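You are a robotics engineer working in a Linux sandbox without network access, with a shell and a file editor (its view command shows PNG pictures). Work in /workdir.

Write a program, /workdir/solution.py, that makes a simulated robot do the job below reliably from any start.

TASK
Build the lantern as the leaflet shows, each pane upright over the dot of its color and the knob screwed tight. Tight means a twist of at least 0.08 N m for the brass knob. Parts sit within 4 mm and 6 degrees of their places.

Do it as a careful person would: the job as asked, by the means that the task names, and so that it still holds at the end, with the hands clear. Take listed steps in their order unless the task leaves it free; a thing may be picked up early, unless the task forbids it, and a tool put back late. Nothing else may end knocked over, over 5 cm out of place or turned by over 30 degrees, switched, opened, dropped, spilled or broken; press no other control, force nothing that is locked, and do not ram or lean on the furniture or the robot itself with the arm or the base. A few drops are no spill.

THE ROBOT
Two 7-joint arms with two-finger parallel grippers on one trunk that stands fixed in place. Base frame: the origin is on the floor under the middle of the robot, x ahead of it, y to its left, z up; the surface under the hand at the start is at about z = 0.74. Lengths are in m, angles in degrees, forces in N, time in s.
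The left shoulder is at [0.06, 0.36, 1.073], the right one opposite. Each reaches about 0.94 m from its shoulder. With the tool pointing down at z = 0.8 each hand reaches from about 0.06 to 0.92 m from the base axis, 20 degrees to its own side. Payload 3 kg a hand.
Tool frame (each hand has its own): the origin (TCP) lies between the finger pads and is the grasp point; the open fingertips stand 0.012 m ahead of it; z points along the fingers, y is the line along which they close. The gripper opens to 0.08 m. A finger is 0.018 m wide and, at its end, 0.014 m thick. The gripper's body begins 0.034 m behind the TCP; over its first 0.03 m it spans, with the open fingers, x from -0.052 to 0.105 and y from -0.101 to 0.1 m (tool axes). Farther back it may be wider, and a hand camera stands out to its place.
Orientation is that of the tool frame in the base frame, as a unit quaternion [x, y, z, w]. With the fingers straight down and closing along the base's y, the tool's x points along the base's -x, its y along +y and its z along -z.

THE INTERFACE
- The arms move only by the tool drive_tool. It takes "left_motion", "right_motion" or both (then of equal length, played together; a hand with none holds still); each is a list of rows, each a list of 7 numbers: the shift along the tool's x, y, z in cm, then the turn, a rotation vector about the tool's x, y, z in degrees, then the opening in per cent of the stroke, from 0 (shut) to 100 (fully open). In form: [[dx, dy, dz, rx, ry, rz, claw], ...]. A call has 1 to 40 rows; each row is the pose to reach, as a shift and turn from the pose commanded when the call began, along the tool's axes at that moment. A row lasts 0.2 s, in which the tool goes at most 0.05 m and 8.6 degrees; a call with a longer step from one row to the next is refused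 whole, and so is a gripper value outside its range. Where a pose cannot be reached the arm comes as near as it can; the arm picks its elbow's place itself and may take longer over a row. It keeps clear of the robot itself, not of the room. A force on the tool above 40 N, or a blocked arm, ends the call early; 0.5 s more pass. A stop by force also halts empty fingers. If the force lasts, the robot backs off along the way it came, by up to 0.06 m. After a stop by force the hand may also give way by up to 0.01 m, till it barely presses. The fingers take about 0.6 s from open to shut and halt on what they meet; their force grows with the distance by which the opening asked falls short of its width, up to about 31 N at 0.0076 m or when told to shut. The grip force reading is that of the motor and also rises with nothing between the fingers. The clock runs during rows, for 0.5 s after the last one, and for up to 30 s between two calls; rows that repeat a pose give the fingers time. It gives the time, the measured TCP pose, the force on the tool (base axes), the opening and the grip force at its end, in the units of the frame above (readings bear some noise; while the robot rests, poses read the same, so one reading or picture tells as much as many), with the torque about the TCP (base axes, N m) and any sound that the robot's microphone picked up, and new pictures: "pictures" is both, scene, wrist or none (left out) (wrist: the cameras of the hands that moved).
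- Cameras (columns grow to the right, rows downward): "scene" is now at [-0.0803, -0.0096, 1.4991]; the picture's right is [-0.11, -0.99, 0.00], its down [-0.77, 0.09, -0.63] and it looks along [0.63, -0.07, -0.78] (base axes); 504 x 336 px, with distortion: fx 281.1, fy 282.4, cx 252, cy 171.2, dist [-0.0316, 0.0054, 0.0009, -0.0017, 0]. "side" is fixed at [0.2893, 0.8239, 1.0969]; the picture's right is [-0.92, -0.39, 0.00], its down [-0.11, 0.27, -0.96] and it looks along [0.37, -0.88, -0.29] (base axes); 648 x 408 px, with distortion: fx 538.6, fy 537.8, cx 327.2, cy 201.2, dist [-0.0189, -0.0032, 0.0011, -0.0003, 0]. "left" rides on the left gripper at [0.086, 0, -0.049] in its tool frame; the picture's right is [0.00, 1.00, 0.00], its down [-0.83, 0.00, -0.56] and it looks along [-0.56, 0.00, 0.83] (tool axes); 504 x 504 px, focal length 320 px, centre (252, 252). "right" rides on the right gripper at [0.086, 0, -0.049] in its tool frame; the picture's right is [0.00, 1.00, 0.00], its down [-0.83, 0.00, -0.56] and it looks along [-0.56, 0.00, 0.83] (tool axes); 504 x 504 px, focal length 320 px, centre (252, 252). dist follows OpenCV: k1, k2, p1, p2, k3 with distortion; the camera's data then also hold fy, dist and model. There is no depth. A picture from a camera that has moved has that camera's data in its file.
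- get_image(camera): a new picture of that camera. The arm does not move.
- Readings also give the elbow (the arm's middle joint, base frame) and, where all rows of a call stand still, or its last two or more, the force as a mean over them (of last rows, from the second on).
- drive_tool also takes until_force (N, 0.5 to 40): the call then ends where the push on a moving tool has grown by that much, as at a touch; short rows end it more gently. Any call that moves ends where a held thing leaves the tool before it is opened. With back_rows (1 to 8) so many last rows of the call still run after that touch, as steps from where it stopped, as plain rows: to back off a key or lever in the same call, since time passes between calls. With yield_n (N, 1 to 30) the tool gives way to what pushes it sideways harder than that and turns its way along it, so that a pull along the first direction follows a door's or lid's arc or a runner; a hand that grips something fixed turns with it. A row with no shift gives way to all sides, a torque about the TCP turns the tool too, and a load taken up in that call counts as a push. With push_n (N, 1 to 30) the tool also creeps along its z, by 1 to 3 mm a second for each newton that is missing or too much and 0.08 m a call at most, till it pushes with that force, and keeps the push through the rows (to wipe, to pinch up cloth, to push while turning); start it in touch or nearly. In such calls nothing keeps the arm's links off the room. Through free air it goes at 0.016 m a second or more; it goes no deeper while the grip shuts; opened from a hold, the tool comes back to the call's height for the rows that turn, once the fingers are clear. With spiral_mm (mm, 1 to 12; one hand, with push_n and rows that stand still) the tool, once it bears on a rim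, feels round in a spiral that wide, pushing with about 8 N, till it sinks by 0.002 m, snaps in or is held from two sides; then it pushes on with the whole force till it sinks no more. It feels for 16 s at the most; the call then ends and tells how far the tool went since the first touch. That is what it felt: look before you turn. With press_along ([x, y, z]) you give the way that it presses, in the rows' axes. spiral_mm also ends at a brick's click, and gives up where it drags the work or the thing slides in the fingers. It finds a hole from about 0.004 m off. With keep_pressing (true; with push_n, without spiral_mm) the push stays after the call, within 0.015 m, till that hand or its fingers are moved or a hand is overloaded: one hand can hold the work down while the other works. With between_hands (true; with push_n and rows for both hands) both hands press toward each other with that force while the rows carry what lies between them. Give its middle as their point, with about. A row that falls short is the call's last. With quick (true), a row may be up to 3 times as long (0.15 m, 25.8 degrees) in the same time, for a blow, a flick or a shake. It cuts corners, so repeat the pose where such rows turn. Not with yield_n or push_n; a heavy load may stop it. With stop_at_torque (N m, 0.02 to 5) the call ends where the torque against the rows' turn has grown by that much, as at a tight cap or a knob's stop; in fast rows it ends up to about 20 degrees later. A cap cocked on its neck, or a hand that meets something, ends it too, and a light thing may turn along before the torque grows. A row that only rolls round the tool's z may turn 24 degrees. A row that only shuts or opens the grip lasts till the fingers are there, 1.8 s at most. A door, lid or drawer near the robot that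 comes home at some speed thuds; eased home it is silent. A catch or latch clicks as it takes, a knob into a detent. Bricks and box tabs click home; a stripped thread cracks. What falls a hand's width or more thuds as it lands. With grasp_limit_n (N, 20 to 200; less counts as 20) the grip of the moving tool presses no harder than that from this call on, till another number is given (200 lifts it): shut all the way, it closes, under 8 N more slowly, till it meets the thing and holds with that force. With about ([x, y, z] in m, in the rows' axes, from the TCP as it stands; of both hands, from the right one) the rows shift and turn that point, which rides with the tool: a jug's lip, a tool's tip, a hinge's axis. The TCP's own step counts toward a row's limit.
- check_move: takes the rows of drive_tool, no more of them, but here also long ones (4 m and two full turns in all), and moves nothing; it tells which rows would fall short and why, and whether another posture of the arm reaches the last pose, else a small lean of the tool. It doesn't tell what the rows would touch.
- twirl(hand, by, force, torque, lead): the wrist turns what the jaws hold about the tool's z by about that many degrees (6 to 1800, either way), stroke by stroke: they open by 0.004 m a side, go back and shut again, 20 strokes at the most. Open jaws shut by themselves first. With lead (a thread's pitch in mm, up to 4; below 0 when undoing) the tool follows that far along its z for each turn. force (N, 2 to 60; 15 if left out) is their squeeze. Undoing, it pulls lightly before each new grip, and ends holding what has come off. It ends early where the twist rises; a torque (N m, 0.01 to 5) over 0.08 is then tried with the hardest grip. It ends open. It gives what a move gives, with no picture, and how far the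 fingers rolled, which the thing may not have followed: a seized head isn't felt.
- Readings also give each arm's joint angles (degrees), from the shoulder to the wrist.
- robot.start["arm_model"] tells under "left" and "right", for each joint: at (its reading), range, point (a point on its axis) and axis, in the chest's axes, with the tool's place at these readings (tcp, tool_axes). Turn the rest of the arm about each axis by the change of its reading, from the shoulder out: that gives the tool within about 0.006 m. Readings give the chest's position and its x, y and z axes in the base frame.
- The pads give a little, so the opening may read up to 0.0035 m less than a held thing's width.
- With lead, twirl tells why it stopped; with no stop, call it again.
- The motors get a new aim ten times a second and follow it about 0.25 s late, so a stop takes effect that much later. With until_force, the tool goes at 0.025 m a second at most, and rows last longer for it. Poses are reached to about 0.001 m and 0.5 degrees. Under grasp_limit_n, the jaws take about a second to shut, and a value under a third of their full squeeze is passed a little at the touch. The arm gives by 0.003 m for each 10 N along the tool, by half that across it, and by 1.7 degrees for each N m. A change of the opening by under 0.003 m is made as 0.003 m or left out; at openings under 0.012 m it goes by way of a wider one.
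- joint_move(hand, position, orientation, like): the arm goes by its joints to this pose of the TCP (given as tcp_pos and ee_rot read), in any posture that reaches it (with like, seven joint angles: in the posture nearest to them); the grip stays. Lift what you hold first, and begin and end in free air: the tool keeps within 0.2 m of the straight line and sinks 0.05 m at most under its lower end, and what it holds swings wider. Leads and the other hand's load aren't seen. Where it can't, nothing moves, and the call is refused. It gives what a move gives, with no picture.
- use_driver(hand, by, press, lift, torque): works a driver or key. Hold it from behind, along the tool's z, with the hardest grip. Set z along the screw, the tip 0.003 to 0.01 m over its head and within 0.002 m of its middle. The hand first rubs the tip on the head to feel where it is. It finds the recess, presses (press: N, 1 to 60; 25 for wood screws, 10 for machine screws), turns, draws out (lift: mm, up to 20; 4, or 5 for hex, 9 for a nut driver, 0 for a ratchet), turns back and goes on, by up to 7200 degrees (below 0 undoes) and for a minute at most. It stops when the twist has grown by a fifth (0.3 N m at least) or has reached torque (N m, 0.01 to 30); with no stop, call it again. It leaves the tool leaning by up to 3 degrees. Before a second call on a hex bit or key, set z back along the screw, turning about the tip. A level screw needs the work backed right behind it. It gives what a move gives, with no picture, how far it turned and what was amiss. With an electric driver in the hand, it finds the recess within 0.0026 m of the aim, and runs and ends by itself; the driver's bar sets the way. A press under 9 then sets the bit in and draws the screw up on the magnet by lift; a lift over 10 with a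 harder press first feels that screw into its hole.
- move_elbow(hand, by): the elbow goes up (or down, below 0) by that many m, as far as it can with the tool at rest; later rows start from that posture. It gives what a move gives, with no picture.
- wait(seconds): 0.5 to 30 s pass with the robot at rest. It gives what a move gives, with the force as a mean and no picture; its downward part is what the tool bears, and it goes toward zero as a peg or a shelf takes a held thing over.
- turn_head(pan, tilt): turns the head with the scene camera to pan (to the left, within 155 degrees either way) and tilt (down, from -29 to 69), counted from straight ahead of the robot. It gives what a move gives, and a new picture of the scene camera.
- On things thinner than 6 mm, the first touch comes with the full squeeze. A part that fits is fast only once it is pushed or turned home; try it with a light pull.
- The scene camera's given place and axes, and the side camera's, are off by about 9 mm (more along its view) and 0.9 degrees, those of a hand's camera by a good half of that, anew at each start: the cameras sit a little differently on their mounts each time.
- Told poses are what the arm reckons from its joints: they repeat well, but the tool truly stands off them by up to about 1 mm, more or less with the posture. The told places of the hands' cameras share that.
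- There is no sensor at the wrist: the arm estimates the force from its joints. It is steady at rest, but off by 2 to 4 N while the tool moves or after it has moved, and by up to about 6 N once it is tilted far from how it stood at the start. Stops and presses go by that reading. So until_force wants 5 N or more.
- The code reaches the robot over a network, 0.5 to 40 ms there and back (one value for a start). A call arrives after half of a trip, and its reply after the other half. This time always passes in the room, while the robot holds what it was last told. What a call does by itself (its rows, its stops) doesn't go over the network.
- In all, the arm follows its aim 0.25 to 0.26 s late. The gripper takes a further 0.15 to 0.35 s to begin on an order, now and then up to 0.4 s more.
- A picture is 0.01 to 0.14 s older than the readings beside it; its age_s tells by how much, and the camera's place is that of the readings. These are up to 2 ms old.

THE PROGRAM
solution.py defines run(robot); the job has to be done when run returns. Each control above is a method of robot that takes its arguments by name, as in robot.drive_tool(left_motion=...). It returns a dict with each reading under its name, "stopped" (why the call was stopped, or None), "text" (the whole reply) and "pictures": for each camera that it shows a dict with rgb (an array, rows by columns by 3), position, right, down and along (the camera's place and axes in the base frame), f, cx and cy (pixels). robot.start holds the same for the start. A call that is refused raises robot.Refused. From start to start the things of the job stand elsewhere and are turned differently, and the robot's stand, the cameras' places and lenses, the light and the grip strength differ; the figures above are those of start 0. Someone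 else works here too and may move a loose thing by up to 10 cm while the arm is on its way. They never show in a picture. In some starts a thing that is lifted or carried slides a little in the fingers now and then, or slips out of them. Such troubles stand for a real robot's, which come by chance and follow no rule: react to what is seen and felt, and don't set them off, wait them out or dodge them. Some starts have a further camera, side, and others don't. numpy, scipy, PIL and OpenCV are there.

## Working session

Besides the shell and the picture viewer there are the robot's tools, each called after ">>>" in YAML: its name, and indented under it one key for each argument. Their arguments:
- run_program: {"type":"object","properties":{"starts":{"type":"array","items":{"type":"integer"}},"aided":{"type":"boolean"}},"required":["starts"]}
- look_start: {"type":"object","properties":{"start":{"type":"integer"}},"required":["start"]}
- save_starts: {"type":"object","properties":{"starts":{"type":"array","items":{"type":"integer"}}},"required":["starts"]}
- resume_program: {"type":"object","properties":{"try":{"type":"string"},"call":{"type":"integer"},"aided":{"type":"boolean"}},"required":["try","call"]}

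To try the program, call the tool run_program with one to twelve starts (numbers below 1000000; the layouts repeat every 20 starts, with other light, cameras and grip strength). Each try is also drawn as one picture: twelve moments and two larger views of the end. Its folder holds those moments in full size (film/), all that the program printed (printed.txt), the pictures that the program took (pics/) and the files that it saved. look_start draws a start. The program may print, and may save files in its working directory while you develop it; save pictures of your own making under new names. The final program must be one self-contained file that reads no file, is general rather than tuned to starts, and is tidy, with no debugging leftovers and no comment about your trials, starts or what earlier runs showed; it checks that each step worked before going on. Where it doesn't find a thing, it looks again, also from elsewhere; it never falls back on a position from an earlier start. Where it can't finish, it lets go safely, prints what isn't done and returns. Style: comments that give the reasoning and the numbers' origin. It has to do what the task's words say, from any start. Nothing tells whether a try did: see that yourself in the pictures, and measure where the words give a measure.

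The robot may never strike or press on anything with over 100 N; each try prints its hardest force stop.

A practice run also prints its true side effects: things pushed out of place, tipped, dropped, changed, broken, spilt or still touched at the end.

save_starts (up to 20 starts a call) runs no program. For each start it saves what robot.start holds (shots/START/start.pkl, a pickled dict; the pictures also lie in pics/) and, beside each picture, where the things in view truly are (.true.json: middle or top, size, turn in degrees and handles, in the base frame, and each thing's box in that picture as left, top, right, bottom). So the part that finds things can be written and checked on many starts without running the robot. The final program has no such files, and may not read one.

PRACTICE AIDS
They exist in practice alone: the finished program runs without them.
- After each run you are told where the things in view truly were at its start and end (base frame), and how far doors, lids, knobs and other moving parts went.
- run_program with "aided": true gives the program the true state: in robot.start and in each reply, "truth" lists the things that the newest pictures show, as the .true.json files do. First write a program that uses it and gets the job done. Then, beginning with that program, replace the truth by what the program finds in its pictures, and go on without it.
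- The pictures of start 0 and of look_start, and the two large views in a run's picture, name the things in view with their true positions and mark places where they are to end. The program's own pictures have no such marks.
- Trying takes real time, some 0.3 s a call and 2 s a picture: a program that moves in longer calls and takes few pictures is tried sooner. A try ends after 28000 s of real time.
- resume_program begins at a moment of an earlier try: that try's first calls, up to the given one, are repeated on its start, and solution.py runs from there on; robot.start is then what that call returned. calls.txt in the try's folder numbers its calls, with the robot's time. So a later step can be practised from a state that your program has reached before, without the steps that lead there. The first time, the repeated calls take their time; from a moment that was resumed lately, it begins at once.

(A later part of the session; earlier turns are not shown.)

```bash
cd /workdir; cat dev/s3_arm.py
```

```text
# ----------------------------------------------------------------------------------------------
# Moving
# ----------------------------------------------------------------------------------------------

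# About where a hand's camera is, in the tool's axes (from the task): good for aiming it.
CAMERA = nudge(0.086, 0, -0.049) @ nudge(ry=-34 * DEG) @ nudge(rz=90 * DEG)

# By the arm's model the wrist joint lies this far behind the TCP and aside of the tool's axis.
WRIST_BACK, WRIST_ASIDE, WRIST_RADIUS = 0.207, 0.088, 0.06

# The arm takes up its aim in whole millimetres and half degrees, along and about the base's axes.
NOTCH = np.repeat([1 * MM, 0.5 * DEG], 3)


def hand_pose(x=0.0, y=0.0, z=0.0, yaw=0.0, pitch=0.0):
    """The tool pointing down. At yaw 0 its camera is on the robot's side and looks ahead; a
    positive pitch tips the fingers away from the camera's side."""
    return upright(x, y, z, yaw) @ nudge(ry=(180 - pitch) * DEG)


def raised(pose, by):
    return nudge(z=by) @ pose


def at_height(pose, z):
    return raised(pose, z - pose[2, 3])


def clearance(pose, opening, points):
    """The least distance between these points and the hand, taken as boxes in the tool's axes that
    reach up without end, so that it holds for the way down too."""
    gap = opening / 2 / MM
    boxes = np.array([  # x from, x to, y from, y to, z of the underside; from the task's figures
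        [-9, 9, gap, gap + 14, 12], [-9, 9, -gap - 14, -gap, 12],           # fingertips
        [-12, 12, gap, gap + 27, -10], [-12, 12, -gap - 27, -gap, -10],     # fingers
        [-34, 34, -104, 104, -34], [-52, 52, -104, 104, -60],               # body
        [0, 110, -25, 25, -34], [-90, 110, -104, 104, -135]]) * MM          # camera, wrist
    x, y, z = apply(inverse(pose), points).T[:, :, None]
    outside = np.stack([np.maximum(boxes[:, 0] - x, x - boxes[:, 1]), np.maximum(boxes[:, 2] - y, y - boxes[:, 3]), z - boxes[:, 4]])
    least = (np.linalg.norm(outside.clip(0), axis=0) + outside.max(0).clip(max=0)).min()
    if lean_of(pose) > 28:      # then the wrist comes down among the things
        least = min(least, np.hypot(np.hypot(x, y) - WRIST_ASIDE, z + WRIST_BACK).min() - WRIST_RADIUS)
    return least


def underside(pose):
    """The height of the hand's lowest point: a corner of the fingertips, body or camera, or the wrist."""
    corners = [[x, y * side, z] for side in (1, -1) for x, y, z in
               ((9, 30, 12), (-9, 30, 12), (34, 104, -34), (-34, 104, -34), (-52, 40, -60), (-90, 40, -135), (110, 25, -34))]
    wrist = apply(pose, [0, 0, -WRIST_BACK])[2] - WRIST_ASIDE * np.sin(lean_of(pose) * DEG) - WRIST_RADIUS
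    return min(wrist, apply(pose, np.array(corners) * MM)[:, 2].min())


def lean_of(pose):
    """The angle (degrees) between the fingers and straight down."""
    return 180 - tilt_of(pose)


def closing_yaw(pose):
    """The hand's yaw, told by the line along which its fingers close."""
    return np.arctan2(-pose[0, 1], pose[1, 1]) / DEG


class Routes:
    """The ways in which a part can be slid over the table from where it lies, in steps of 8 mm or
    10 degrees. A step costs far more where the part would scrape along another thing, and somewhat
    more near tall things, where the hand has little room."""

    def __init__(self, part, others, edge):
        self.origin = part.level
        body = apply(inverse(self.origin), points_of([part]))
        taken = cv2.dilate(footprints(others), np.ones((5, 5)))
        tall = cv2.GaussianBlur(footprints([thing for thing in others if thing.top > TABLE + 0.04]), (0, 0), 0.05 / CELL)
        toll = np.array([1 + 500 * mean_under(taken, body, yaw).clip(0) + 40 * tall for yaw in range(0, 360, 10)])
        toll[:, PLAN[..., 0] < edge + 14 * MM] = 1e4
        toll, self.cost = toll[:, ::2, ::2], np.full(toll[:, ::2, ::2].shape, np.inf, np.float32)
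        self.cost[self.cell(self.origin)] = 0
        for _ in range(140):
            for axis, way in itertools.product(range(3), (1, -1)):
                np.minimum(self.cost, np.roll(self.cost, way, axis) + toll, out=self.cost)

    def cell(self, level):
        return (round(yaw_of(level) / 10) % 36, *np.round((level[:2, 3] - PLAN[0, 0]) / (2 * CELL)).astype(int))

    def toward(self, goal, steps):
        """The part's level pose after so many steps of the cheapest way to this one."""
        cells = [self.cell(goal)]
        while self.cost[cells[-1]] > 0:
            around = (cells[-1] + np.vstack([np.eye(3), -np.eye(3)]).astype(int)) % self.cost.shape
            cells.append(tuple(around[np.argmin(self.cost[tuple(around.T)])]))
        if len(cells) <= steps + 1:
            return goal
        turn, i, j = cells[-1 - steps]
        return upright(*PLAN[2 * i, 2 * j], TABLE, 10 * turn)


class Slipped(Exception):
    """The held part has left the fingers."""


class Arm:
    def __init__(self, robot, name):
        self.robot, self.name = robot, name
        self.side = 1 if name == "left" else -1
        self.shoulder = np.array([0.06, 0.36 * self.side, 1.073])
        self.camera = Camera()
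        self.claw = 100.0           # the opening last asked for, in per cent
        self.held = None            # the part between the fingers ...
        self.hold = None            # ... its pose in the tool's axes ...
        self.least_width = 0.0      # ... and the opening under which it must be gone
        self.offset = np.zeros(3)   # what is to be added to the tool's reading
        self.pairs = []             # the tool's reading and the camera's told place, at each look
        self.note(robot.start)
        self.easy_joints = self.joints
        self.home = hand_pose(0.42, 0.42 * self.side, 1.12)     # out of the other arm's way

    def note(self, reply):
        self.reading = nudge(*reply[self.name + "_tcp_pos"])
        self.reading[:3, :3] = Rotation.from_quat(reply[self.name + "_ee_rot"]).as_matrix()
        self.pose = nudge(*self.offset) @ self.reading
        self.width, self.joints = reply[self.name + "_grip_width"], reply[self.name + "_joint angles"]
        if self.held:
            self.held.pose = self.pose @ self.hold
            if "left the tool" in (reply["stopped"] or "") or self.width < self.least_width:
                raise Slipped
        return reply

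    def learn_offset(self, picture):
        """The tool's reading is shifted against the told places of its camera, by which all things
        are found. As the hand turns, that shift stays (1 mm or so) while the camera's place on the
        hand (3 mm or so off the task's figure) turns along: least squares tell them apart."""
        self.pairs.append((self.reading, picture["position"]))
        rows = [np.c_[np.eye(3), tool[:3, :3]] for tool, _ in self.pairs] + [np.diag(0.15 / np.repeat([1.0, 3.0], 3))]
        misses = [place - (tool @ CAMERA)[:3, 3] for tool, place in self.pairs] + [np.zeros(6)]
        self.offset = np.linalg.lstsq(np.vstack(rows), np.concatenate(misses), rcond=None)[0][:3]

    def middle_yaw(self, pose):
        """The yaw at which the last joint is in the middle of its range, with the tool there."""
        x, y = pose[:2, 3] - self.shoulder[:2]
        return np.arctan2(y, x) / DEG - 45 * self.side

    def roll(self, pose):
        """The last joint's angle for this pose; its range is 164 degrees either way."""
        return wrap(closing_yaw(pose) - self.middle_yaw(pose))

    def spare_reach(self, pose):
        """With the elbow at its straightest, the wrist is 0.719 m from the shoulder."""
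        out = apply(pose, [0, 0, -WRIST_BACK]) - self.shoulder
        along = out @ pose[:3, 2]
        return 0.719 - np.hypot(along, np.sqrt(out @ out - along ** 2) - WRIST_ASIDE)

    def within_reach(self, pose):
        """The pose, drawn toward the shoulder if need be: good enough to take a picture from."""
        inward = unit(self.shoulder[:2] - pose[:2, 3])
        while self.spare_reach(pose) < 15 * MM:
            pose = nudge(*inward * 5 * MM) @ pose
        return pose

    def path(self, start, end, shares):
        """Poses along the straight line. The yaw goes the way round that the last joint allows."""
        yaws = [self.middle_yaw(pose) + self.roll(pose) for pose in (start, end)]
        first, last = (upright(yaw=-yaw) @ nudge(*-pose[:3, 3]) @ pose for yaw, pose in zip(yaws, (start, end)))
        return [upright(*(start[:3, 3] * (1 - s) + end[:3, 3] * s), yaws[0] * (1 - s) + yaws[1] * s)
                @ first @ nudge(*between(first, last) * s) for s in shares]

    def crossing(self, target, z):
        """The corners of the way from here to the target that goes across at the height z or over it.
        A hand that leans far is set upright for that, since it would wind the arm up as it turns."""
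        start, end = (at_height(pose, max(pose[2, 3], z)) for pose in (self.pose, target))
        plumb = [hand_pose(*pose[:3, 3], closing_yaw(pose)) if lean_of(pose) > 28 else pose for pose in (start, end)]
        return [start, *plumb, end, target]

    def rows(self, origin, poses):
        return {self.name + "_motion": [[*(between(origin, pose) * np.repeat([100, 1 / DEG], 3)).tolist(), self.claw] for pose in poses]}

    def along(self, corners, count):
        """So many poses on each leg of the way from here through these corners."""
        return [pose for a, b in zip([self.pose, *corners], corners) for pose in self.path(a, b, np.arange(1, count + 1) / count)]

    def can_pass(self, corners):
        """Whether the robot reckons that the arm gets from here through these poses."""
        try:
            return "would fall short" not in self.robot.check_move(**self.rows(self.pose, self.along(corners, 4)))["text"]
        except self.robot.Refused:
            return False

    def drive(self, poses, **options):
        """Go through these poses. Gives the reason if the robot stopped short."""
        for k in range(0, len(poses), 20):      # 20 rows turn by under 180 degrees
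            rows = self.rows(poses[k - 1] if k else self.pose, poses[k:k + 20])
            stopped = self.note(self.robot.drive_tool(**rows, **options))["stopped"]
            if stopped:
                return stopped
        return None

    def notched(self, target, extra=((0,) * 6,)):
        """Poses near the target, one for each extra step, that lie whole notches from this one.
        The arm makes such a step truly; any other it rounds in a way that cannot be foreseen."""
        here, turned = nudge(*self.pose[:3, 3]), nudge(*-self.pose[:3, 3]) @ self.pose
        step = np.round(between(here, target @ inverse(turned)) / NOTCH) * NOTCH
        return [here @ nudge(*(step + more)) @ turned for more in extra]

    def move(self, target):
        """A straight move that starts and ends softly. Its fastest row is 1.5 times its mean one,
        and a row may go 0.05 m and 8.6 degrees."""
        target = self.notched(target)[0]
        probe = self.path(self.pose, target, [0, 0.1])
        step = between(*probe) * 10
        count = int(max(np.linalg.norm(step[:3]) / 0.028, np.linalg.norm(step[3:]) / DEG / 5.2)) + 2
        shares = np.arange(1, count + 1) / count
        return self.drive(self.path(self.pose, target, shares ** 2 * (3 - 2 * shares)))

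    def feel(self, target, step=2 * MM, force=7.0):
        """A slow move that ends at a touch; says whether it did. The force reading is up to 4 N off."""
        target = self.notched(target)[0]
        count = int(np.linalg.norm(target[:3, 3] - self.pose[:3, 3]) / step) + 1
        return bool(self.drive(self.path(self.pose, target, np.arange(1, count + 1) / count), until_force=force))

    def go_by_joints(self, pose, like):
        try:
            self.note(self.robot.joint_move(hand=self.name, position=(pose[:3, 3] - self.offset).tolist(), like=like,
                                            orientation=Rotation.from_matrix(pose[:3, :3]).as_quat().tolist()))
        except self.robot.Refused:
            pass

    def aim_here(self):
        """Up to half a notch of an earlier order may still be open, and be made good as a whole one
        at any time. An order for the very pose that the tool has clears it."""
        self.go_by_joints(self.pose, self.joints)

    def unwind(self):
        """Leaning moves can wind the arm into a joint's limit. High over the table, it may swing
        back to a posture like its first. Says whether it is home then."""
        self.move(at_height(self.pose, self.home[2, 3]))
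        if self.pose[2, 3] > 1.0:
            self.go_by_joints(self.home, self.easy_joints)
        return self.is_at(self.home)

    def is_at(self, pose, notches=4):
        return (np.abs(between(pose, self.pose)) < notches * NOTCH).all()

    def set_fingers(self, opening):
        self.claw = float(np.clip(opening / 0.08 * 100, 0, 100))
        self.drive([self.pose] * 3)

    def twirl(self, **options):
        """Turn what is held, stroke by stroke. That ends with the fingers open."""
        self.held = None
        reply = self.note(self.robot.twirl(hand=self.name, **options))
        self.claw = min(100.0, self.width / 0.08 * 100)
        return reply

    def look(self):
        """A picture, once the arm has settled."""
        settled = self.note(self.robot.wait(seconds=0.5))
        picture = self.robot.get_image(camera=self.name)["pictures"][self.name]
        self.learn_offset(picture)
        self.note(settled)
        view = View(picture, self.camera, self.pose, self.width)
        if self.camera.grey is None:
            view.learn_grey()
        return view
```

```bash
cd /workdir; sed -n 1,420p dev/s4_job.py
```

```text
# ----------------------------------------------------------------------------------------------
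# The parts and the table they lie on
# ----------------------------------------------------------------------------------------------

# Heights of the parts' undersides over the table in the finished lantern (mm). The knob is set
# on its stud at the first height, and screwed down to the second.
CUP_Z, LIGHT_Z, POST_Z, FRAME_Z, ROOF_Z, KNOB_Z, TIGHT_KNOB_Z = 18.0, 22.0, 6.5, 123.0, 133.0, 191.2, 186.0
QUARTERS, HALVES, ALL_ROUND = range(0, 360, 90), (0, 180), range(0, 360, 15)
IN_BLOCK = [0.5 * MM, 0.5 * MM, 0, DEG, DEG, 2 * DEG]       # the play of a post or pane in its block
FOUND = 0.25        # the least quality at which a thing counts as seen
MOST_LEAN = 62.0    # beyond this angle the wrist would meet the table before the fingers do
BENCH = np.mgrid[0.06:0.17:0.008, -0.6:0.6:0.008, TABLE:TABLE:1j].reshape(3, -1).T   # the top of the robot's own stand


class Trouble(Exception):
    """A step that cannot be finished."""


class Part(Thing):
    """A thing to set in; all sizes in mm. The fingers close on `width`, at a height of `grip` and
    `aside` of its middle. It may be turned by any of `turns`, and it can first touch `entry` over
    its seat. A hand that leans by one of `pitches` reaches farther.
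    If it has fallen over, it can also be gripped from any side at one of its `cores` (x, z), and be
    set down with one of the directions in `rests` pointing up."""

    def __init__(self, name, shape, colours, width, grip, turns, entry, cores, aside=0.0, pitches=(0,), rests=(UP,), pose=None):
        super().__init__(name, shape, colours, pose)
        self.width, self.opening, self.entry = width * MM, (width + 16) * MM, entry * MM
        self.turns, self.rests, self.is_round = turns, rests, turns is ALL_ROUND
        self.cores = [np.array([x, side, z]) * MM for x, z in cores for side in {aside, -aside}]
        self.grips = [upright(yaw=yaw) @ hand_pose(0, side * MM, grip * MM, pitch=pitch)
                      for pitch in pitches for yaw in turns for side in {aside, -aside}]
        self.fallen = False     # it has left the fingers unguided, so it may lie in any attitude
        self.seat = None        # its pose in the base's axes, once it is in

    def odd_grips(self):
        """All ways to grip it as it lies, each raised till the fingertips clear the table."""
        grips, points = [], self.shape.points
        for core, yaw, pitch in itertools.product(self.cores, self.turns, range(-180, 180, 15)):
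            pose = self.pose @ upright(yaw=yaw) @ hand_pose(*core, pitch=pitch)
            if lean_of(pose) < MOST_LEAN:
                lift = max(0.0, TABLE + 2.5 * MM - underside(pose))
                grip = inverse(self.pose) @ raised(pose, lift)
                if lift < 9 * MM and clearance(grip, self.opening, points) > 2 * MM:
                    grips.append(grip)
        return grips

    def attitude(self, grip, lean):
        """The pose on z = 0, as near to one of its rests as a hand with this grip can bring it while
        it leans by so many degrees at most; and by how many degrees that falls short."""
        back = -grip[:3, 2]
        up = max(self.rests, key=lambda rest: rest @ back)
        short = max(0.0, np.arccos(np.clip(up @ back, -1, 1)) - lean * DEG)
        up = Rotation.from_rotvec(unit(np.cross(up, back)) * short).apply(up)
        pose = nudge(0, 0, 0, *Rotation.align_vectors([UP], [up])[0].as_rotvec())
        return raised(pose, -apply(pose, self.shape.corners)[:, 2].min()), short / DEG


def best_order(scores):
    """For each row the column that it gets, when no column is used twice."""
    return max(itertools.permutations(range(len(scores))), key=lambda order: sum(row[k] for row, k in zip(scores, order)))


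class Workplace:
    """Knows where all things are, and moves the hands about over them to keep that up to date."""

    def __init__(self, robot):
        self.robot = robot
        self.arms = self.left, self.right = Arm(robot, "left"), Arm(robot, "right")
        self.base = Thing("base", base_shape(), ["dark wood"])
        self.leaflet = Thing("leaflet", leaflet_shape(), ["paper"])
        self.cup = Part("cup", cup_shape(), ["brass"], 46, 21, ALL_ROUND, BASE_TOP - CUP_Z, [(0, 3), (0, 17)])
        self.light = Part("tea light", light_shape(), ["white"], 38, 32, ALL_ROUND, CUP_Z + 20 - LIGHT_Z, [(0, 10), (0, 18)])
        self.frame = Part("top frame", frame_shape(), ["dark wood"], 31, 16, QUARTERS, POST_Z + POST_TOP - FRAME_Z, [(0, 16)], aside=48.5)
        self.roof = Part("roof", roof_shape(), ["copper"], 30, 51, QUARTERS, 8, [(0, 51), (-13, 49)])
        self.knob = Part("knob", knob_shape(), ["brass"], 26, 22, ALL_ROUND, 5, [(0, 20)])
        # Posts and panes stand in blocks, 5 mm over the table. A post is the same at both ends.
        self.posts = [Part("post", post_shape(), ["light wood"], 18, 113, QUARTERS, BASE_TOP - POST_Z, [(0, z) for z in (12, 37, 62, 88, 113)],
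                           pitches=(0, 12, 24, -12), rests=(UP, -UP), pose=upright(x * MM, 0, TABLE + 5 * MM)) for x in (-75, -25, 25, 75)]
        self.panes = [Part("pane", pane_shape(), PANE_COLOURS, 3, 92, HALVES, POST_Z + POST_TOP - BASE_TOP,
                           list(itertools.product((-31, 0, 31), (10, 49, 88))), pitches=(0, -12), pose=upright(0, y * MM, TABLE + 5 * MM)) for y in (-60, -20, 20, 60)]
        # A group is what moves as one body when it is pushed about; its first thing is on the table.
        self.lantern = [self.base]
        self.post_group = [Thing("post block", block_shape(100, 30, 20), ["light wood"]), *self.posts]
        self.pane_group = [Thing("pane block", block_shape(55, 80, 18), ["light wood"]), *self.panes]
        self.groups = [self.lantern, self.post_group, self.pane_group,
                       [self.frame], [self.roof], [self.cup], [self.light], [self.knob]]
        self.scene = []         # the things whose places are known
        self.table = None       # its near edge, looked for only when it is needed
        self.dots = {}          # for each colour, the side of the base that bears its dot
        self.active = None      # the arm that is out over the table

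    def others(self, part):
        return [thing for thing in self.scene if thing is not part]

    def group_of(self, thing):
        """The thing's group; a part that belongs to none is a group by itself."""
        return next((group for group in self.groups if thing in group), [thing])

    # ---- Getting about

    def park(self, arm):
        self.travel(arm, arm.home)
        self.active = None

    def make_way(self, arm):
        if self.active not in (arm, None):
            self.park(self.active)

    def arm_for(self, y):
        """The arm to look with: the one that is at work, unless the place is well on the other side."""
        if self.active and (self.active.held or y * self.active.side > -0.12):
            return self.active
        return self.left if y > 0 else self.right

    def travel(self, arm, target, again=False):
        """Up, across and down: 25 mm over all that stands on the table, and clear of the leaflet."""
        self.make_way(arm)
        self.active = arm
        standing = [thing.top for thing in self.others(arm.held) if thing is not self.leaflet]
        load = apply(arm.hold, arm.held.shape.corners) if arm.held else np.zeros((1, 3))
        hang = max(pose[2, 3] - min(underside(pose), apply(pose, load)[:, 2].min()) for pose in arm.along(arm.crossing(target, 0), 5))
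        floor = max(standing + [TABLE + (5 + POST_TOP) * MM]) + hang + 25 * MM
        board = points_of([self.leaflet])
        for z in np.arange(floor, 1.1, 0.01) if floor < 1.1 else [floor]:
            corners = arm.crossing(target, z)
            if self.leaflet not in self.scene or all(clearance(pose, 0.08, board) > 15 * MM for pose in arm.along(corners[:-1], 12)[11:]):
                break
        for pose in corners:
            if not arm.is_at(pose, 1) and arm.move(pose):
                raise Trouble(f"the {arm.name} arm was stopped on its way")
            if pose is not target and pose is not corners[0] and not again and not arm.is_at(pose, 20):
                if not arm.unwind():
                    raise Trouble(f"the {arm.name} arm is caught in a joint's limit")
                return self.travel(arm, target, again=True)

    def look_with(self, arm, pose):
        """A picture with the tool there, or as near to there as is safe."""
        pose = arm.within_reach(pose)
        while self.scene and pose[2, 3] < 1.1 and clearance(pose, 0.08, points_of(self.others(arm.held))) < 20 * MM:
            pose = arm.within_reach(raised(pose, 15 * MM))
        self.travel(arm, pose)
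        return arm.look()

    def look_from(self, arm, x, y, z):
        """A picture with the camera there, looking steeply down."""
        return self.look_with(arm, hand_pose(x, y, z, pitch=-15) @ nudge(*-CAMERA[:3, 3]))

    def look_at(self, arm, point, distance, yaw, pitch=-15):
        return self.look_with(arm, hand_pose(*point, yaw, pitch) @ nudge(*-apply(CAMERA, [0, 0, distance])))

    def look_around(self, x, y):
        """Pictures of that part of the table, from more and more sides, as long as more are wanted."""
        for dx, dy in ((-0.2, 0), (-0.1, 0.16), (-0.1, -0.16), (0.03, 0), (-0.28, -0.25), (0, -0.3), (0, 0.3), (-0.28, 0.25)):
            yield self.look_from(self.arm_for(y + dy), np.clip(x + dx, 0.26, 0.66), np.clip(y + dy, -0.6, 0.6), 1.14)

    # ---- Finding things

    def search_for(self, group, views, height=0.0):
        """Try to find the group standing on the table in these views. It is taken to have turned as
        little as its symmetry allows."""
        half = 90 if group in (self.post_group, self.pane_group) else 45
        yaws = [0] if group[0] in (self.cup, self.light, self.knob) else range(-half, half, 10)
        if locate(group, views, self.scene, yaws, height) < FOUND:
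            return False
        self.scene += [thing for thing in group if thing not in self.scene]
        return True

    def find(self, group, x, y):
        """Look for the group round that place. Gives the views in which it was found, if any."""
        views = []
        for view in self.look_around(x, y):
            views = views[-3:] + [view]
            if self.search_for(group, views):
                return views
        return []

    def find_again(self, group):
        """Somebody has moved the group, or something has knocked it over."""
        first = group[0]
        if isinstance(first, Part):
            if first.fallen or not self.find(group, *first.at[:2]):
                self.find_fallen(first)
        elif not self.find(group, *first.at[:2]):
            raise Trouble(f"the {first.name} was not found again")

    def calibrate_camera(self, arm):
        """Find the base, which stands about the table's middle, and calibrate the arm's camera on
        it. Gives the wide view and the close ones."""
        for x, y in ((0.46, 0.06), (0.36, -0.1), (0.36, 0.2), (0.56, 0.0)):
            view = self.look_from(arm, x, y * arm.side, 1.2)
            if not self.search_for(self.lantern, [view], 10 * MM):
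                continue
            if self.leaflet not in self.scene:
                locate_leaflet(self.leaflet, [view], self.scene, self.base.at[0])
                self.scene.append(self.leaflet)
            top = self.base.at + BASE_TOP * MM * UP
            close = [self.look_at(arm, top + [0, aside, 0], 0.26, yaw * arm.side, pitch)
                     for aside, yaw, pitch in ((0.07, 0, -15), (-0.07, 0, -15), (0, 50, 0), (0, -80, 0))]
            if calibrate(self.base, close, []) < 3 * MM:
                return view, close
        raise Trouble(f"the {arm.name} camera does not find the base")

    def survey(self):
        """Look the table over, find all things, and read the colours of dots and panes."""
        views = []
        for arm in self.arms:
            arm.move(at_height(arm.pose, 1.12))
            views.append(self.look_from(arm, 0.38, 0.31 * arm.side, 1.2))
            self.park(arm)
        for arm in reversed(self.arms):
            view, close = self.calibrate_camera(arm)
            views.append(view)
        locate_leaflet(self.leaflet, views, self.scene, self.base.at[0])
        for group in self.groups[1:]:
            if not self.search_for(group, views):
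                views += self.find(group, 0.6, 0.25) or self.find(group, 0.6, -0.25)
            if group[0] not in self.scene:
                raise Trouble(f"the {group[0].name} was not found")
        dots = np.c_[SIDES * DOT, np.full(4, BASE_TOP)] * MM
        scores = [sum(view.likeness([colour], view.project(apply(self.base.pose, dots))) for view in close) for colour in PANE_COLOURS]
        self.dots = dict(zip(PANE_COLOURS, best_order(scores)))
        scores = [[colour_share([pane], views, self.scene, [colour]) for colour in PANE_COLOURS] for pane in self.panes]
        for pane, k in zip(self.panes, best_order(scores)):
            pane.colours, pane.name = [PANE_COLOURS[k]], PANE_COLOURS[k] + " pane"

    def track(self, group, views):
        """Bring a group's pose up to date from close views. Says whether it is still there. Where it
        is, over half of its edges show, though glare may leave little of its colour."""
        first, turns = group[0], group[0] not in (self.cup, self.light, self.knob)
        best, pose = 0.0, first.pose
        start = upright(*first.at[:2], TABLE, yaw_of(first.pose))
        for far in (1, 4):
            move_together(group, start @ inverse(first.pose))
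            slide = 6 * MM * far, 1.5 * MM * far ** 0.5
            search(group, views, self.scene, grid(x=slide, y=slide, rz=(2 * DEG * turns * far, DEG * far ** 0.5)), 1.5, first.level)
            quality = fit(group, views, self.scene, [3 * MM, 3 * MM, 1 * MM, 0, 0, 3 * DEG * turns], about=first.level)
            quality *= 0.4 + 0.6 * colour_share(group, views, self.scene)
            if quality > (0.2 if far == 1 else max(0.35, best + 0.15)):
                best, pose = quality, first.pose
            if best > 0.5:
                break
        move_together(group, pose @ inverse(first.pose))
        return best > 0

    def turn_post(self, post, views):
        """Turn the post's model till its grooves lie where the views show them. Says whether they did not."""
        stood, scores = post.pose, []
        for yaw in QUARTERS:
            post.pose = stood @ upright(yaw=yaw)
            scores.append(agreement(post, views, self.scene))
        post.pose = stood @ upright(yaw=QUARTERS[np.argmax(scores)])
        return np.argmax(scores) > 0

    def table_edge(self):
        """The x of the table's near edge."""
        if self.table is None:
            arm, table = self.arm_for(0), Thing("table", table_shape())
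            views = [self.look_from(arm, 0.25, y * arm.side, 1.14) for y in (0.15, 0)]
            if locate_table(table, views, self.base.at[0] - 0.05) < FOUND:
                raise Trouble("the table's edge was not found")
            self.table = table
        return self.table.at[0]

    def examine(self, part, guesses=()):
        """Measure from three sides how a fallen part lies, and whether it has pushed its neighbours.
        Says whether it is near where it was believed to be."""
        middle = part.middle[:3, 3]
        arm = self.arm_for(middle[1])
        views = [self.look_at(arm, middle, 0.24, arm.middle_yaw(part.pose) + turn) for turn in (-110, 0, 110)]
        for group in self.groups:
            if group and part not in group and np.linalg.norm(points_of(group) - middle, axis=1).min() < 0.08:
                self.track(group, views)
        if locate_fallen(part, views, self.scene, self.table, middle, 0.05, [part.pose, *guesses]) < 0.35:
            return False
        if part in (*self.posts, self.frame) and tilt_of(part.pose) > 90:
            part.pose = part.middle @ nudge(ry=np.pi) @ nudge(*-part.shape.middle)
        if part in self.posts:
            self.turn_post(part, views)
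        if part.is_round:
            part.pose = part.pose @ nudge(rz=np.arctan2(part.pose[2, 1], part.pose[2, 0]))      # with its y axis level
        return True

    def find_fallen(self, part, guesses=()):
        """Look for a part that has fallen from where it was last known to be."""
        around, views = part.middle[:3, 3], []
        self.group_of(part).remove(part)
        part.fallen = True
        self.table_edge()
        for view in self.look_around(*around[:2]):
            views.append(view)
            if len(views) in (4, 8):
                quality = locate_fallen(part, views, self.scene, self.table, around, 0.06 * len(views), guesses)
                if quality > 0.1 and self.examine(part, guesses):
                    return
        raise Trouble(f"the {part.name} fell and was not found again")


# ----------------------------------------------------------------------------------------------
# The job
# ----------------------------------------------------------------------------------------------

class Job(Workplace):
    def __init__(self, robot):
        super().__init__(robot)
        self.setbacks = []      # (arm, tool pose) where something did not work

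    # ---- Planning

    def room(self, arm, pose, opening, points, carried):
        """How good it is to have the tool at this pose: mainly the room (m, up to 15 mm) that is left to
        these points and to the arm's limits. The arm must reach there at the height `carried` too, and
        keep 15 degrees off its last joint's end. The hand's model is some 2 mm too large."""
        reach, lean = min(arm.spare_reach(pose), arm.spare_reach(at_height(pose, carried))), lean_of(pose)
        roll = abs(arm.roll(pose)) + 0.5 * max(0.0, lean - 25)
        least = min(reach, (149 - roll) * MM, 15 * MM)
        if least < 0 or lean > MOST_LEAN:
            return -np.inf
        least = min(least, clearance(pose, opening, points))
        least -= 6 * MM * sum(by is arm and (np.abs(between(pose, where)) < [15 * MM] * 3 + [20 * DEG] * 3).all() for by, where in self.setbacks)
        # Where the room is the same, an upright hand near its shoulder with a straight wrist is best.
        return least - 0.25 * MM * lean + 0.02 * min(reach, 0.1) - 0.01 * MM * roll if least > -2 * MM else -np.inf

    def carrying_height(self, part):
        return max(thing.top for thing in self.others(part) if thing is not self.leaflet) + 25 * MM + part.grips[0][2, 3]

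    def seat_chooser(self, part, seats):
        """A function that gives, for an arm and a grip, the room at the best of these seats, and that seat."""
        points = points_of([thing for thing in self.others(part) if thing in self.posts or thing not in self.lantern])
        carried = self.carrying_height(part)

        def choose(arm, grip):
            return best_of((self.room(arm, self.base.pose @ seat @ grip, part.opening, points, carried), seat) for seat in seats)
        return choose

    def open_spot(self, part, arm):
        """The place near the part, and in easy reach, that has the most table round it."""
        spots = np.mgrid[self.table_edge() + 0.09:0.68:0.02, -0.44:0.45:0.02].reshape(2, -1).T
        free = KDTree(points_of(self.others(part))[:, :2]).query(spots)[0].clip(max=0.13)
        stretch = np.abs(np.linalg.norm(spots - arm.shoulder[:2], axis=1) - 0.47).clip(0.05)
        return spots[np.argmax(free - stretch - 0.1 * np.linalg.norm(spots - part.at[:2], axis=1))]

    def rest_chooser(self, part):
        """Likewise for setting the part down on the table; the nearer to its rest, the better."""
        points, carried = points_of(self.others(part)), self.carrying_height(part)
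        spots = {arm: self.open_spot(part, arm) for arm in self.arms}

        def choose(arm, grip):
            for lean in (60, 50, 40, 25):
                attitude, short = part.attitude(grip, lean)
                if underside(attitude @ grip) > 2 * MM:
                    break
            places = [upright(*spots[arm], TABLE, yaw) @ attitude for yaw in range(0, 360, 30)]
            return best_of((self.room(arm, place @ grip, part.opening, points, carried) - 0.6 * MM * short, place) for place in places)
        return choose

    def plan(self, part, grips, choose):
        """The arm, the grip and the chosen goal that leave the most room both where the part is taken
        and where it is put. Gives that room first."""
        points, carried = points_of(self.others(part)), self.carrying_height(part)
        offers = [(self.room(arm, part.pose @ grip, part.opening, points, carried), arm, grip)
                  for arm, grip in itertools.product(self.arms, grips) if underside(part.pose @ grip) > TABLE + 1 * MM]
        best = (-np.inf, None, None, None)
        for taking, arm, grip in sorted(offers, key=lambda offer: -offer[0]):
            if taking <= best[0]:
                break
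            putting, goal = choose(arm, grip)
            best = best_of([best, (min(taking, putting), arm, grip, goal)])
        return best

    def can_reach(self, arm, *poses):
        """The joints' limits are well understood for an upright hand; for a leaning one, ask the robot."""
        for pose in (pose for pose in poses if lean_of(pose) > 19):
            self.make_way(arm)
            if not arm.can_pass(arm.crossing(pose, 0.97)):
                self.setbacks += [(arm, pose)] * 3
                return False
        return True

    # ---- Taking a part

    def still_there(self, part, view):
        group = self.group_of(part)
        if part.fallen:
            return fit([part], [view], self.scene, ASKEW / 4, about=part.middle) > 0.3
        if not self.track(group, [view]):
            return False
        if len(group) > 1:
            # A jolt may have left it leaning in its block.
            quality, stood = fit([part], [view], self.scene, IN_BLOCK), part.pose
            search([part], [view], self.scene, TILTS * [0, 0, 0, 1, part in self.posts, 0], 1.5)
            if fit([part], [view], self.scene, IN_BLOCK) < quality + 0.2:
                part.pose = stood
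        return True

    def approach(self, arm, part, grip, opening):
        """Come along the tool's axis to 6 mm short of the part, looking twice on the way. Says whether
        all is as it was planned for."""
        arm.set_fingers(opening)
        clear = (12 + 6) * MM - apply(inverse(grip), part.shape.corners)[:, 2].min()
        self.travel(arm, part.pose @ grip @ nudge(z=-max(0.09, clear + 0.04)))
        for back in (clear + 0.02, clear):
            view = arm.look()
            if not self.still_there(part, view):
                self.find_again(self.group_of(part))
                return False
            if part in self.posts and tilt_of(part.pose) < 45 and self.turn_post(part, [view]):
                return False
            arm.move(part.pose @ grip @ nudge(z=-back))
        if not arm.is_at(part.pose @ grip @ nudge(z=-clear)):
            self.setbacks.append((arm, part.pose @ grip))
            return False
        return True

    def grasp(self, arm, part):
        """Shut the fingers. Says whether they have the part."""
        arm.set_fingers(0)
        if abs(arm.width - part.width) > 2 * MM:
```

```bash
cd /workdir; sed -n 420,820p dev/s4_job.py
```

```text
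        if abs(arm.width - part.width) > 2 * MM:
            return False
        # The pads give by up to 1.3 mm on these parts.
        arm.held, arm.hold, arm.least_width = part, inverse(arm.pose) @ part.pose, part.width - 2.2 * MM
        self.group_of(part).remove(part)
        return True

    def release(self, arm, opening):
        arm.held = None
        arm.set_fingers(opening)
        arm.move(arm.pose @ nudge(z=-0.06))

    def take(self, arm, part, grip):
        """Says whether the part is now in the hand."""
        if not self.approach(arm, part, grip, part.opening):
            return False
        if not arm.feel(part.pose @ grip, 4 * MM) and self.grasp(arm, part):
            return True
        self.setbacks.append((arm, part.pose @ grip))
        self.release(arm, part.opening)
        if part.fallen:
            self.review(part)
        return False

    def review(self, part):
        """Look how a part lies that was touched, or let go of unguided."""
        self.table_edge()
        part.fallen = True
        if not self.examine(part):
            self.find_fallen(part)

    # ---- Putting a fallen part right

    def touch_down(self, arm):
        """Lower the held part onto the open table, as near to upright as the grip allows."""
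        part = arm.held
        choose = self.rest_chooser(part)
        for _ in range(4):
            room, place = choose(arm, inverse(arm.hold))
            if room > -np.inf and self.can_reach(arm, place @ inverse(arm.hold)):
                break
        else:
            place = upright(*self.open_spot(part, arm), TABLE - part.corners[:, 2].min()) @ nudge(*-part.at * [1, 1, 0]) @ part.pose
        self.travel(arm, raised(place, 0.03) @ inverse(arm.hold))
        self.check_hold(arm, arm.look())
        arm.move(raised(place, 8 * MM) @ inverse(arm.hold))
        arm.feel(raised(arm.pose, -0.03), 1 * MM)

    def leave_lying(self, arm, part):
        self.release(arm, part.opening)
        self.review(part)

    def regrip(self, arm, pane, seats):
        """Let a pane that touches the table stand between loosened fingers, and grip it anew. The table
        gives it a known height and tilt, which the hand's camera, seeing it edge on, cannot measure.
        Gives the seat to go to, or None."""
        arm.held, choose = None, self.seat_chooser(pane, seats)
        pane.pose = upright(*pane.at[:2], TABLE, yaw_of(pane.pose))
        _, seat, grip = best_of((*choose(arm, grip), grip) for grip in pane.grips if (pane.pose @ grip)[:3, 1] @ arm.pose[:3, 1] > 0)
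        arm.set_fingers(12 * MM)
        arm.move(pane.pose @ grip)
        if not self.grasp(arm, pane):
            return self.leave_lying(arm, pane)
        search([pane], [arm.look()], self.scene, grid(x=(15 * MM, 0.5 * MM)), 1.3)
        arm.hold = inverse(arm.pose) @ pane.pose
        return seat

    def hook_plan(self, pane, foot, seats):
        """How to hook a pane that lies flat with its top over the table's edge. `foot` is a level pose
        at its lower edge, with x pointing away from its top. Gives the arm, the opening, the tool's
        pose and its yaw, or None."""
        points, choose = np.vstack([points_of(self.others(pane)), BENCH]), self.seat_chooser(pane, seats)
        arms = sorted(self.arms, key=lambda arm: arm is not self.active)
        for lean, arm, yaw in itertools.product(np.array([32, 26, 20]) * DEG, arms, (90, -90)):
            # The edge comes to lie 6 mm behind the TCP: deeper, it would wedge behind the pad. There
            # are 2 mm between it and the lower pad, and between the pane's face and the upper fingertip.
            opening = (12 + 6) * MM / np.tan(lean) + 3 * MM / np.sin(lean) + 4 * MM
            pose = foot @ nudge(-PANE_TOP * MM) @ nudge(ry=-lean) @ hand_pose(opening / 2 - 2 * MM, 0, -6 * MM, yaw)
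            standing = foot @ hand_pose(z=0.092, yaw=yaw)
            if (all(self.room(arm, tool, opening, points, 1.0) > -np.inf for tool in (pose, standing))
                    and any(choose(arm, grip)[0] > -np.inf for grip in pane.grips) and self.can_reach(arm, pose)):
                return arm, opening, pose, yaw
        return None

    def hook(self, pane, seats):
        """A flat pane is wider than the gripper opens. But where it overhangs the table, leaning fingers
        can pinch its edge, and it swings into line with them as they rise. It is then stood on the
        table for a proper grip. Gives the seat to go to, or None."""
        foot = upright(*pane.at[:2], TABLE + 1.5 * MM, np.arctan2(-pane.pose[1, 2], -pane.pose[0, 2]) / DEG)
        overhang = self.table_edge() - apply(foot, [-PANE_TOP * MM, 0, 0])[0]
        ready = pane.top < TABLE + 7 * MM and abs(yaw_of(foot)) < 12 and 22 * MM < overhang < 38 * MM
        plan = ready and self.hook_plan(pane, foot, seats)
        if not plan:
            return self.drag(pane, seats)
        arm, opening, pose, yaw = plan
        arm.set_fingers(opening)
        self.travel(arm, pose @ nudge(z=-0.035))
        if self.still_there(pane, arm.look()) and not arm.feel(pose):
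            arm.set_fingers(0)
            arm.move(foot @ nudge(ry=-lean_of(pose) * DEG) @ hand_pose(z=0.092, yaw=yaw))
            if abs(arm.width - pane.width) < 2 * MM:
                pane.pose = foot @ upright(z=-1.5 * MM, yaw=yaw)
                arm.move(pane.pose @ hand_pose(z=0.092 + 0.018))
                arm.feel(raised(arm.pose, -0.03), 1 * MM)
                return self.regrip(arm, pane, seats)
        self.setbacks.append((arm, pose))
        self.release(arm, opening)
        return self.review(pane)

    def drag(self, part, seats):
        """One stroke of sliding a part that cannot be gripped where it lies: a pane toward the table's
        edge, anything else toward open table. The pads hold on it far better than the table does."""
        others, edge, middle, corners = self.others(part), self.table_edge(), part.middle[:3, 3], part.corners
        routes = Routes(part, others, edge)
        if part in self.panes:
            turn = np.arctan2(part.pose[1, 2], -part.pose[0, 2]) / DEG
            goals = sorted((upright(edge + 20 * MM, y, TABLE, turn) for y in np.arange(-0.44, 0.45, 0.04)), key=lambda goal: routes.cost[routes.cell(goal)])
            goal = next((goal for goal in goals if self.hook_plan(part, upright(*goal[:2, 3] + [0.049, 0], TABLE + 1.5 * MM), seats)), None)
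            if goal is None:
                raise Trouble(f"the {part.name} lies flat, and there is no place at the table's edge to take it up")
        else:
            goal = upright(*self.open_spot(part, self.arm_for(middle[1])), TABLE)
        # Only fingers that stand wide apart can turn it; shut ones need less room.
        wide = 46 * MM * (part in self.panes and part.top < TABLE + 7 * MM)
        spots = [apply(part.middle, part.shape.middle[2] * np.array([0.6 * x * (part in self.panes), 0, 0.7 * z]))
                 for x, z in itertools.product((-1, 0, 1), repeat=2)]
        points, offers = points_of(others), []
        for spot, opening, steps in [(middle, wide, 6)] + [(spot, 0.0, 3) for spot in spots if spot[0] > edge + 0.01]:
            change = routes.toward(goal, steps) @ inverse(part.level)
            for arm, yaw in itertools.product(self.arms, ALL_ROUND):
                start = hand_pose(*spot + 12 * MM * UP, yaw)
                room = min(self.room(arm, pose, opening, points, 0.95) for pose in (start, change @ start))
                offers.append((min(room, 6 * MM) + 0.1 * room + 2 * MM * steps - 0.1 * np.linalg.norm(spot - middle), arm, start, opening, change))
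        room, arm, start, opening, change = best_of(offers)
        if room == -np.inf:
            raise Trouble(f"no hand can get at the {part.name}")
        grip = inverse(part.pose) @ start
        if not self.approach(arm, part, grip, opening):
            return
        # Pressing 2 mm deep gives some 5 N, and pads that slid off would still not rub on the table.
        if arm.feel(raised(part.pose @ grip, -6 * MM), 1 * MM):
            stroke = arm.path(arm.pose, change @ arm.pose, np.linspace(-0.1, 1, 30).clip(0))
            arm.drive([raised(pose, -2 * MM) for pose in stroke], until_force=18)
            part.pose = change @ part.pose
        arm.move(raised(arm.pose, 0.05))
        self.review(part)
        if np.abs(part.corners - corners).max() < 3 * MM:
            self.setbacks += [(arm, start)] * 3

    # ---- Setting a part in

    def check_hold(self, arm, view):
        """Measure how the part lies between the fingers; it can only slide in their plane."""
        part = arm.held
        turns = not part.is_round
        spread = [1.5 * MM, 1 * MM, 1 * MM, 0.5 * DEG, 1.5 * DEG, DEG * turns]
        search([part], [view], self.scene, grid(y=(2 * MM, 0.25 * MM), rx=(DEG, 0.5 * DEG), rz=(2 * DEG * turns, 0.5 * DEG)), 1.0, arm.pose)
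        quality, kept = fit([part], [view], self.scene, spread, (4, 3, 2, 1.5), arm.pose), part.pose
        search([part], [view], self.scene, grid(x=(8 * MM, MM), z=(10 * MM, MM), ry=(12 * DEG, DEG)), 1.3, arm.pose, caution=0.15)
        slid = fit([part], [view], self.scene, spread, about=arm.pose)
        if slid < max(0.45, quality + 0.04):
            part.pose = kept
        arm.hold = inverse(arm.pose) @ part.pose
        return max(quality, slid)

    def goal_of(self, part, seat, view=None):
        """Where the part belongs. What rests on another part goes by that part's own place."""
        guide = {self.light: self.cup, self.roof: self.frame, self.knob: self.roof}.get(part)
        if view:
            # A camera's tilt that is 0.3 degrees off would shift the posts' tops by 0.6 mm.
            tall = len(self.lantern) > 4
            fit(self.lantern, [view], self.scene, [MM, MM, MM, 0.3 * DEG * tall, 0.3 * DEG * tall, DEG], (2, 1.5))
        if not guide:
            return self.base.pose @ seat
        if view:
            fit([guide], [view], self.scene, [0.4 * MM, 0.4 * MM, 0, 0, 0, 0.5 * DEG * (guide is not self.cup)], (2, 1.5))
        return guide.pose @ inverse(guide.seat) @ seat

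    def line_up(self, arm, seat, aside):
        """Bring the held part to 3 mm over its way in, and give its goal. Part and lantern are measured
        in the same picture, so the errors of arm and camera cancel."""
        part = arm.held
        # How far it may be off, in its own axes: a pane has only 0.5 mm to either side.
        play = np.array([1.5, 0.2, 2.0, 1.5, 1.5, 0.35] if part in self.panes else [0.6, 0.6, 2.0, 0.6, 0.6, 1.0]) * np.repeat([MM, DEG], 3)
        nearby = grid(x=(2 * MM, MM), y=(2 * MM, MM), rx=(NOTCH[3], NOTCH[3]), ry=(NOTCH[3], NOTCH[3]))
        self.travel(arm, raised(self.goal_of(part, seat), part.entry + 0.035) @ inverse(arm.hold))
        for gap in [15 * MM] + [3 * MM] * 6:
            view = arm.look()
            self.check_hold(arm, view)
            if not self.track(self.lantern, [view]):
                self.find_again(self.lantern)
                return None
            goal = self.goal_of(part, seat, view)
            over = nudge(*arm.pose[:3, :2] @ aside) @ goal @ nudge(z=part.entry + gap)

            def miss(tool):
                return np.linalg.norm(between(over, tool @ arm.hold) / play)

            best = min(arm.notched(over @ inverse(arm.hold), nearby), key=miss)
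            if miss(arm.pose) < max(1.2, miss(best) + 0.4):
                break
            arm.move(best)
        return goal

    def lower(self, arm, goal):
        """Feel the part into its way, then down to its seat. Gives how far short of it it is."""
        part = arm.held

        def short():
            return part.at[2] - goal[2, 3]

        inside = part.entry - 5 * MM
        arm.aim_here()
        arm.feel(raised(arm.pose, inside - short()), 1 * MM, 7 if part in self.panes else 11)
        if short() > inside + 2.5 * MM and part in (self.cup, self.light):
            # It bears on the rim of a round recess that is hardly wider than itself.
            arm.drive([arm.pose] * 3, push_n=8, spiral_mm=2)
        if short() < inside + 2.5 * MM:
            if short() > 4 * MM:
                arm.feel(raised(arm.pose, 3 * MM - short()), 4 * MM, 10)
            if short() < 5 * MM:
                arm.feel(raised(arm.pose, -8 * MM - short()), 1 * MM, 10)
        return short()

    def screw(self, arm):
        """Turn the knob till the twist has reached 0.12 N m, half as much again as is asked, and a
        further call moves it no more. The stud's pitch is 1 mm."""
        for _ in range(6):
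            reply = arm.twirl(by=1800, torque=0.12, lead=1.0)
            if reply["stopped"] and "twist" not in reply["stopped"]:
                break
            if reply["stopped"] and reply["fingers rolled"] < 15:
                return
        raise Trouble("the knob does not get tight")

    def put(self, arm, seat):
        """Set the held part in. Says whether it is seen in its place afterwards."""
        part = arm.held
        # A picture tells least along its line of sight, the tool's x: that is where to try next.
        step = 0.4 * MM if part in self.panes else 0.9 * MM
        for k, aside in enumerate(((0, 0), (0, 0), (0, 0), (1, 0), (-1, 0), (0, 1), (0, -1), (0, 0), (2, 0), (-2, 0), (1, 1), (-1, -1))):
            if part in self.panes and k in (2, 7):
                self.touch_down(arm)
                seat = self.regrip(arm, part, [seat])
                if seat is None:
                    return False
            goal = self.line_up(arm, seat, np.multiply(aside, [0.9 * MM, step]))
            if goal is not None:
                if self.lower(arm, goal) < 2.7 * MM:
                    break
                arm.move(raised(arm.pose, 0.02))
        else:
            self.setbacks.append((arm, self.base.pose @ seat @ inverse(arm.hold)))
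            self.touch_down(arm)
            self.leave_lying(arm, part)
            return False
        if part is self.knob:
            self.screw(arm)
            seat = at_height(seat, TIGHT_KNOB_Z * MM)
        self.release(arm, part.opening)
        self.count_in(part, seat)
        view = arm.look()
        self.track(self.lantern, [view])
        seen = fit([part], [view], self.scene, [1 * MM, 1 * MM, 1 * MM, DEG, DEG, DEG], (4, 3, 2, 1.5)) > 0.3 and self.is_seated(part, seat)
        part.pose = self.base.pose @ seat
        if not seen:
            self.lantern.remove(part)
            if part is self.knob:
                raise Trouble("the knob is tight, but is not seen to sit straight on the roof")
            self.review(part)
        return seen

    def is_seated(self, part, seat):
        """Within 2.5 mm and 4 degrees, well inside the task's 4 mm and 6 degrees."""
        miss = between(self.base.pose @ seat @ nudge(*part.shape.middle), part.middle)
        return np.linalg.norm(miss[:3]) < 2.5 * MM and np.linalg.norm(miss[3:5 if part.is_round else 6]) < 4 * DEG

    def count_in(self, part, seat):
        part.pose, part.seat, part.fallen = self.base.pose @ seat, seat, False
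        self.lantern.append(part)

    # ---- The leaflet's steps

    def advance(self, part, seats):
        """One step toward having the part in one of these seats. Says whether it is there."""
        for seat in seats if part.fallen and part is not self.knob else []:
            if self.is_seated(part, seat):
                self.count_in(part, seat)
                return True
        room, arm, grip, seat = self.plan(part, part.grips, self.seat_chooser(part, seats))
        if room > -np.inf:
            return self.can_reach(arm, part.pose @ grip) and self.take(arm, part, grip) and self.put(arm, seat)
        room, arm, grip, place = self.plan(part, part.odd_grips(), self.rest_chooser(part))
        if room == -np.inf:
            if part is self.roof and tilt_of(part.pose) > 100:
                raise Trouble("the roof lies upside down, and no hand can get at its chimney")
            seat = self.hook(part, seats) if part in self.panes else self.drag(part, seats)
        elif self.can_reach(arm, part.pose @ grip, place @ grip) and self.take(arm, part, grip):
            self.touch_down(arm)
            standing = part in self.panes and tilt_of(part.pose) < 15
            seat = self.regrip(arm, part, seats) if standing else self.leave_lying(arm, part)
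        else:
            seat = None
        return seat is not None and self.put(self.active, seat)

    def install(self, choose):
        """Set in the part that `choose` gives, in one of the seats that it gives."""
        self.setbacks = []
        for _ in range(40):     # sliding a pane right across the table takes some 20 strokes
            part, seats = choose()
            guesses = [part.pose, *(self.base.pose @ seat for seat in seats[:4])]
            try:
                if self.advance(part, seats):
                    return
            except Slipped:
                self.let_go()
                self.find_fallen(part, guesses)
        raise Trouble(f"the {part.name} could not be set in")

    def let_go(self):
        """Empty the hand: whatever it still holds is set down on the table."""
        arm = self.active
        if arm and arm.held:
            try:
                if arm.width > 1.5 * MM:
                    arm.least_width = 1.0 * MM
                    self.touch_down(arm)
                    self.release(arm, arm.held.opening)
            except Slipped:
                pass
            arm.held = None

    def next_post(self):
        """A fallen post comes first, since it may lie in the way. Else it is the turn of the socket
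        that is hardest to serve, while there are still posts to choose from."""
        seats = [upright(z=POST_Z * MM, yaw=yaw) @ nudge(-SOCKET * MM, -SOCKET * MM) for yaw in QUARTERS]
        taken = [post.seat[:2, 3] for post in self.posts if post in self.lantern]
        free = [seat for seat in seats if all(np.linalg.norm(seat[:2, 3] - place) > 0.02 for place in taken)]
        loose = [post for post in self.posts if post not in self.lantern]
        for post in loose:
            if post.fallen:
                return post, free
        offers = [best_of((self.plan(post, post.grips, self.seat_chooser(post, [seat]))[0], post, seat) for post in loose) for seat in free]
        _, post, seat = min(offers, key=lambda offer: offer[0])
        return post, [seat]

    def read_grooves(self):
        """A post's grooves must face its neighbours, so see how each is turned in its block."""
        block = self.post_group[0]
        for _ in range(3):
            arm = self.left if block.at[1] > 0 else self.right
            views = [self.look_at(arm, [*block.at[:2], TABLE + 0.11], 0.2, yaw, -10) for yaw in (-30, 30)]
            if self.track(self.post_group, views):
                break
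            self.find_again(self.post_group)
        for post in self.posts:
            fit([post], views, self.scene, IN_BLOCK)
            self.turn_post(post, views)

    def build(self):
        def centred(z, turns):
            return [upright(z=z * MM, yaw=yaw) for yaw in turns]

        self.survey()
        self.install(lambda: (self.cup, centred(CUP_Z, ALL_ROUND)))
        self.install(lambda: (self.light, centred(LIGHT_Z, ALL_ROUND)))
        self.read_grooves()
        for _ in self.posts:
            self.install(self.next_post)
        for pane in self.panes:
            side = upright(z=BASE_TOP * MM, yaw=90 * self.dots[pane.colours[0]]) @ upright(SOCKET * MM, yaw=90)
            self.install(lambda: (pane, [side @ upright(yaw=yaw) for yaw in HALVES]))
        self.install(lambda: (self.frame, centred(FRAME_Z, QUARTERS)))
        self.install(lambda: (self.roof, centred(ROOF_Z, QUARTERS)))
        self.install(lambda: (self.knob, centred(KNOB_Z, ALL_ROUND)))

    def leave(self):
        self.let_go()
        if self.active:
            self.park(self.active)


def run(robot):
    job = Job(robot)
    for step in (job.build, job.leave):
        try:
            step()
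        except (Trouble, robot.Refused) as trouble:
            print(f"Stopped: {trouble}.")
    missing = [part.name for part in (job.cup, job.light, *job.posts, *job.panes, job.frame, job.roof, job.knob) if part not in job.lantern]
    print("Not set in: " + ", ".join(missing) + "." if missing else "The lantern is built, and its knob is tight.")
```

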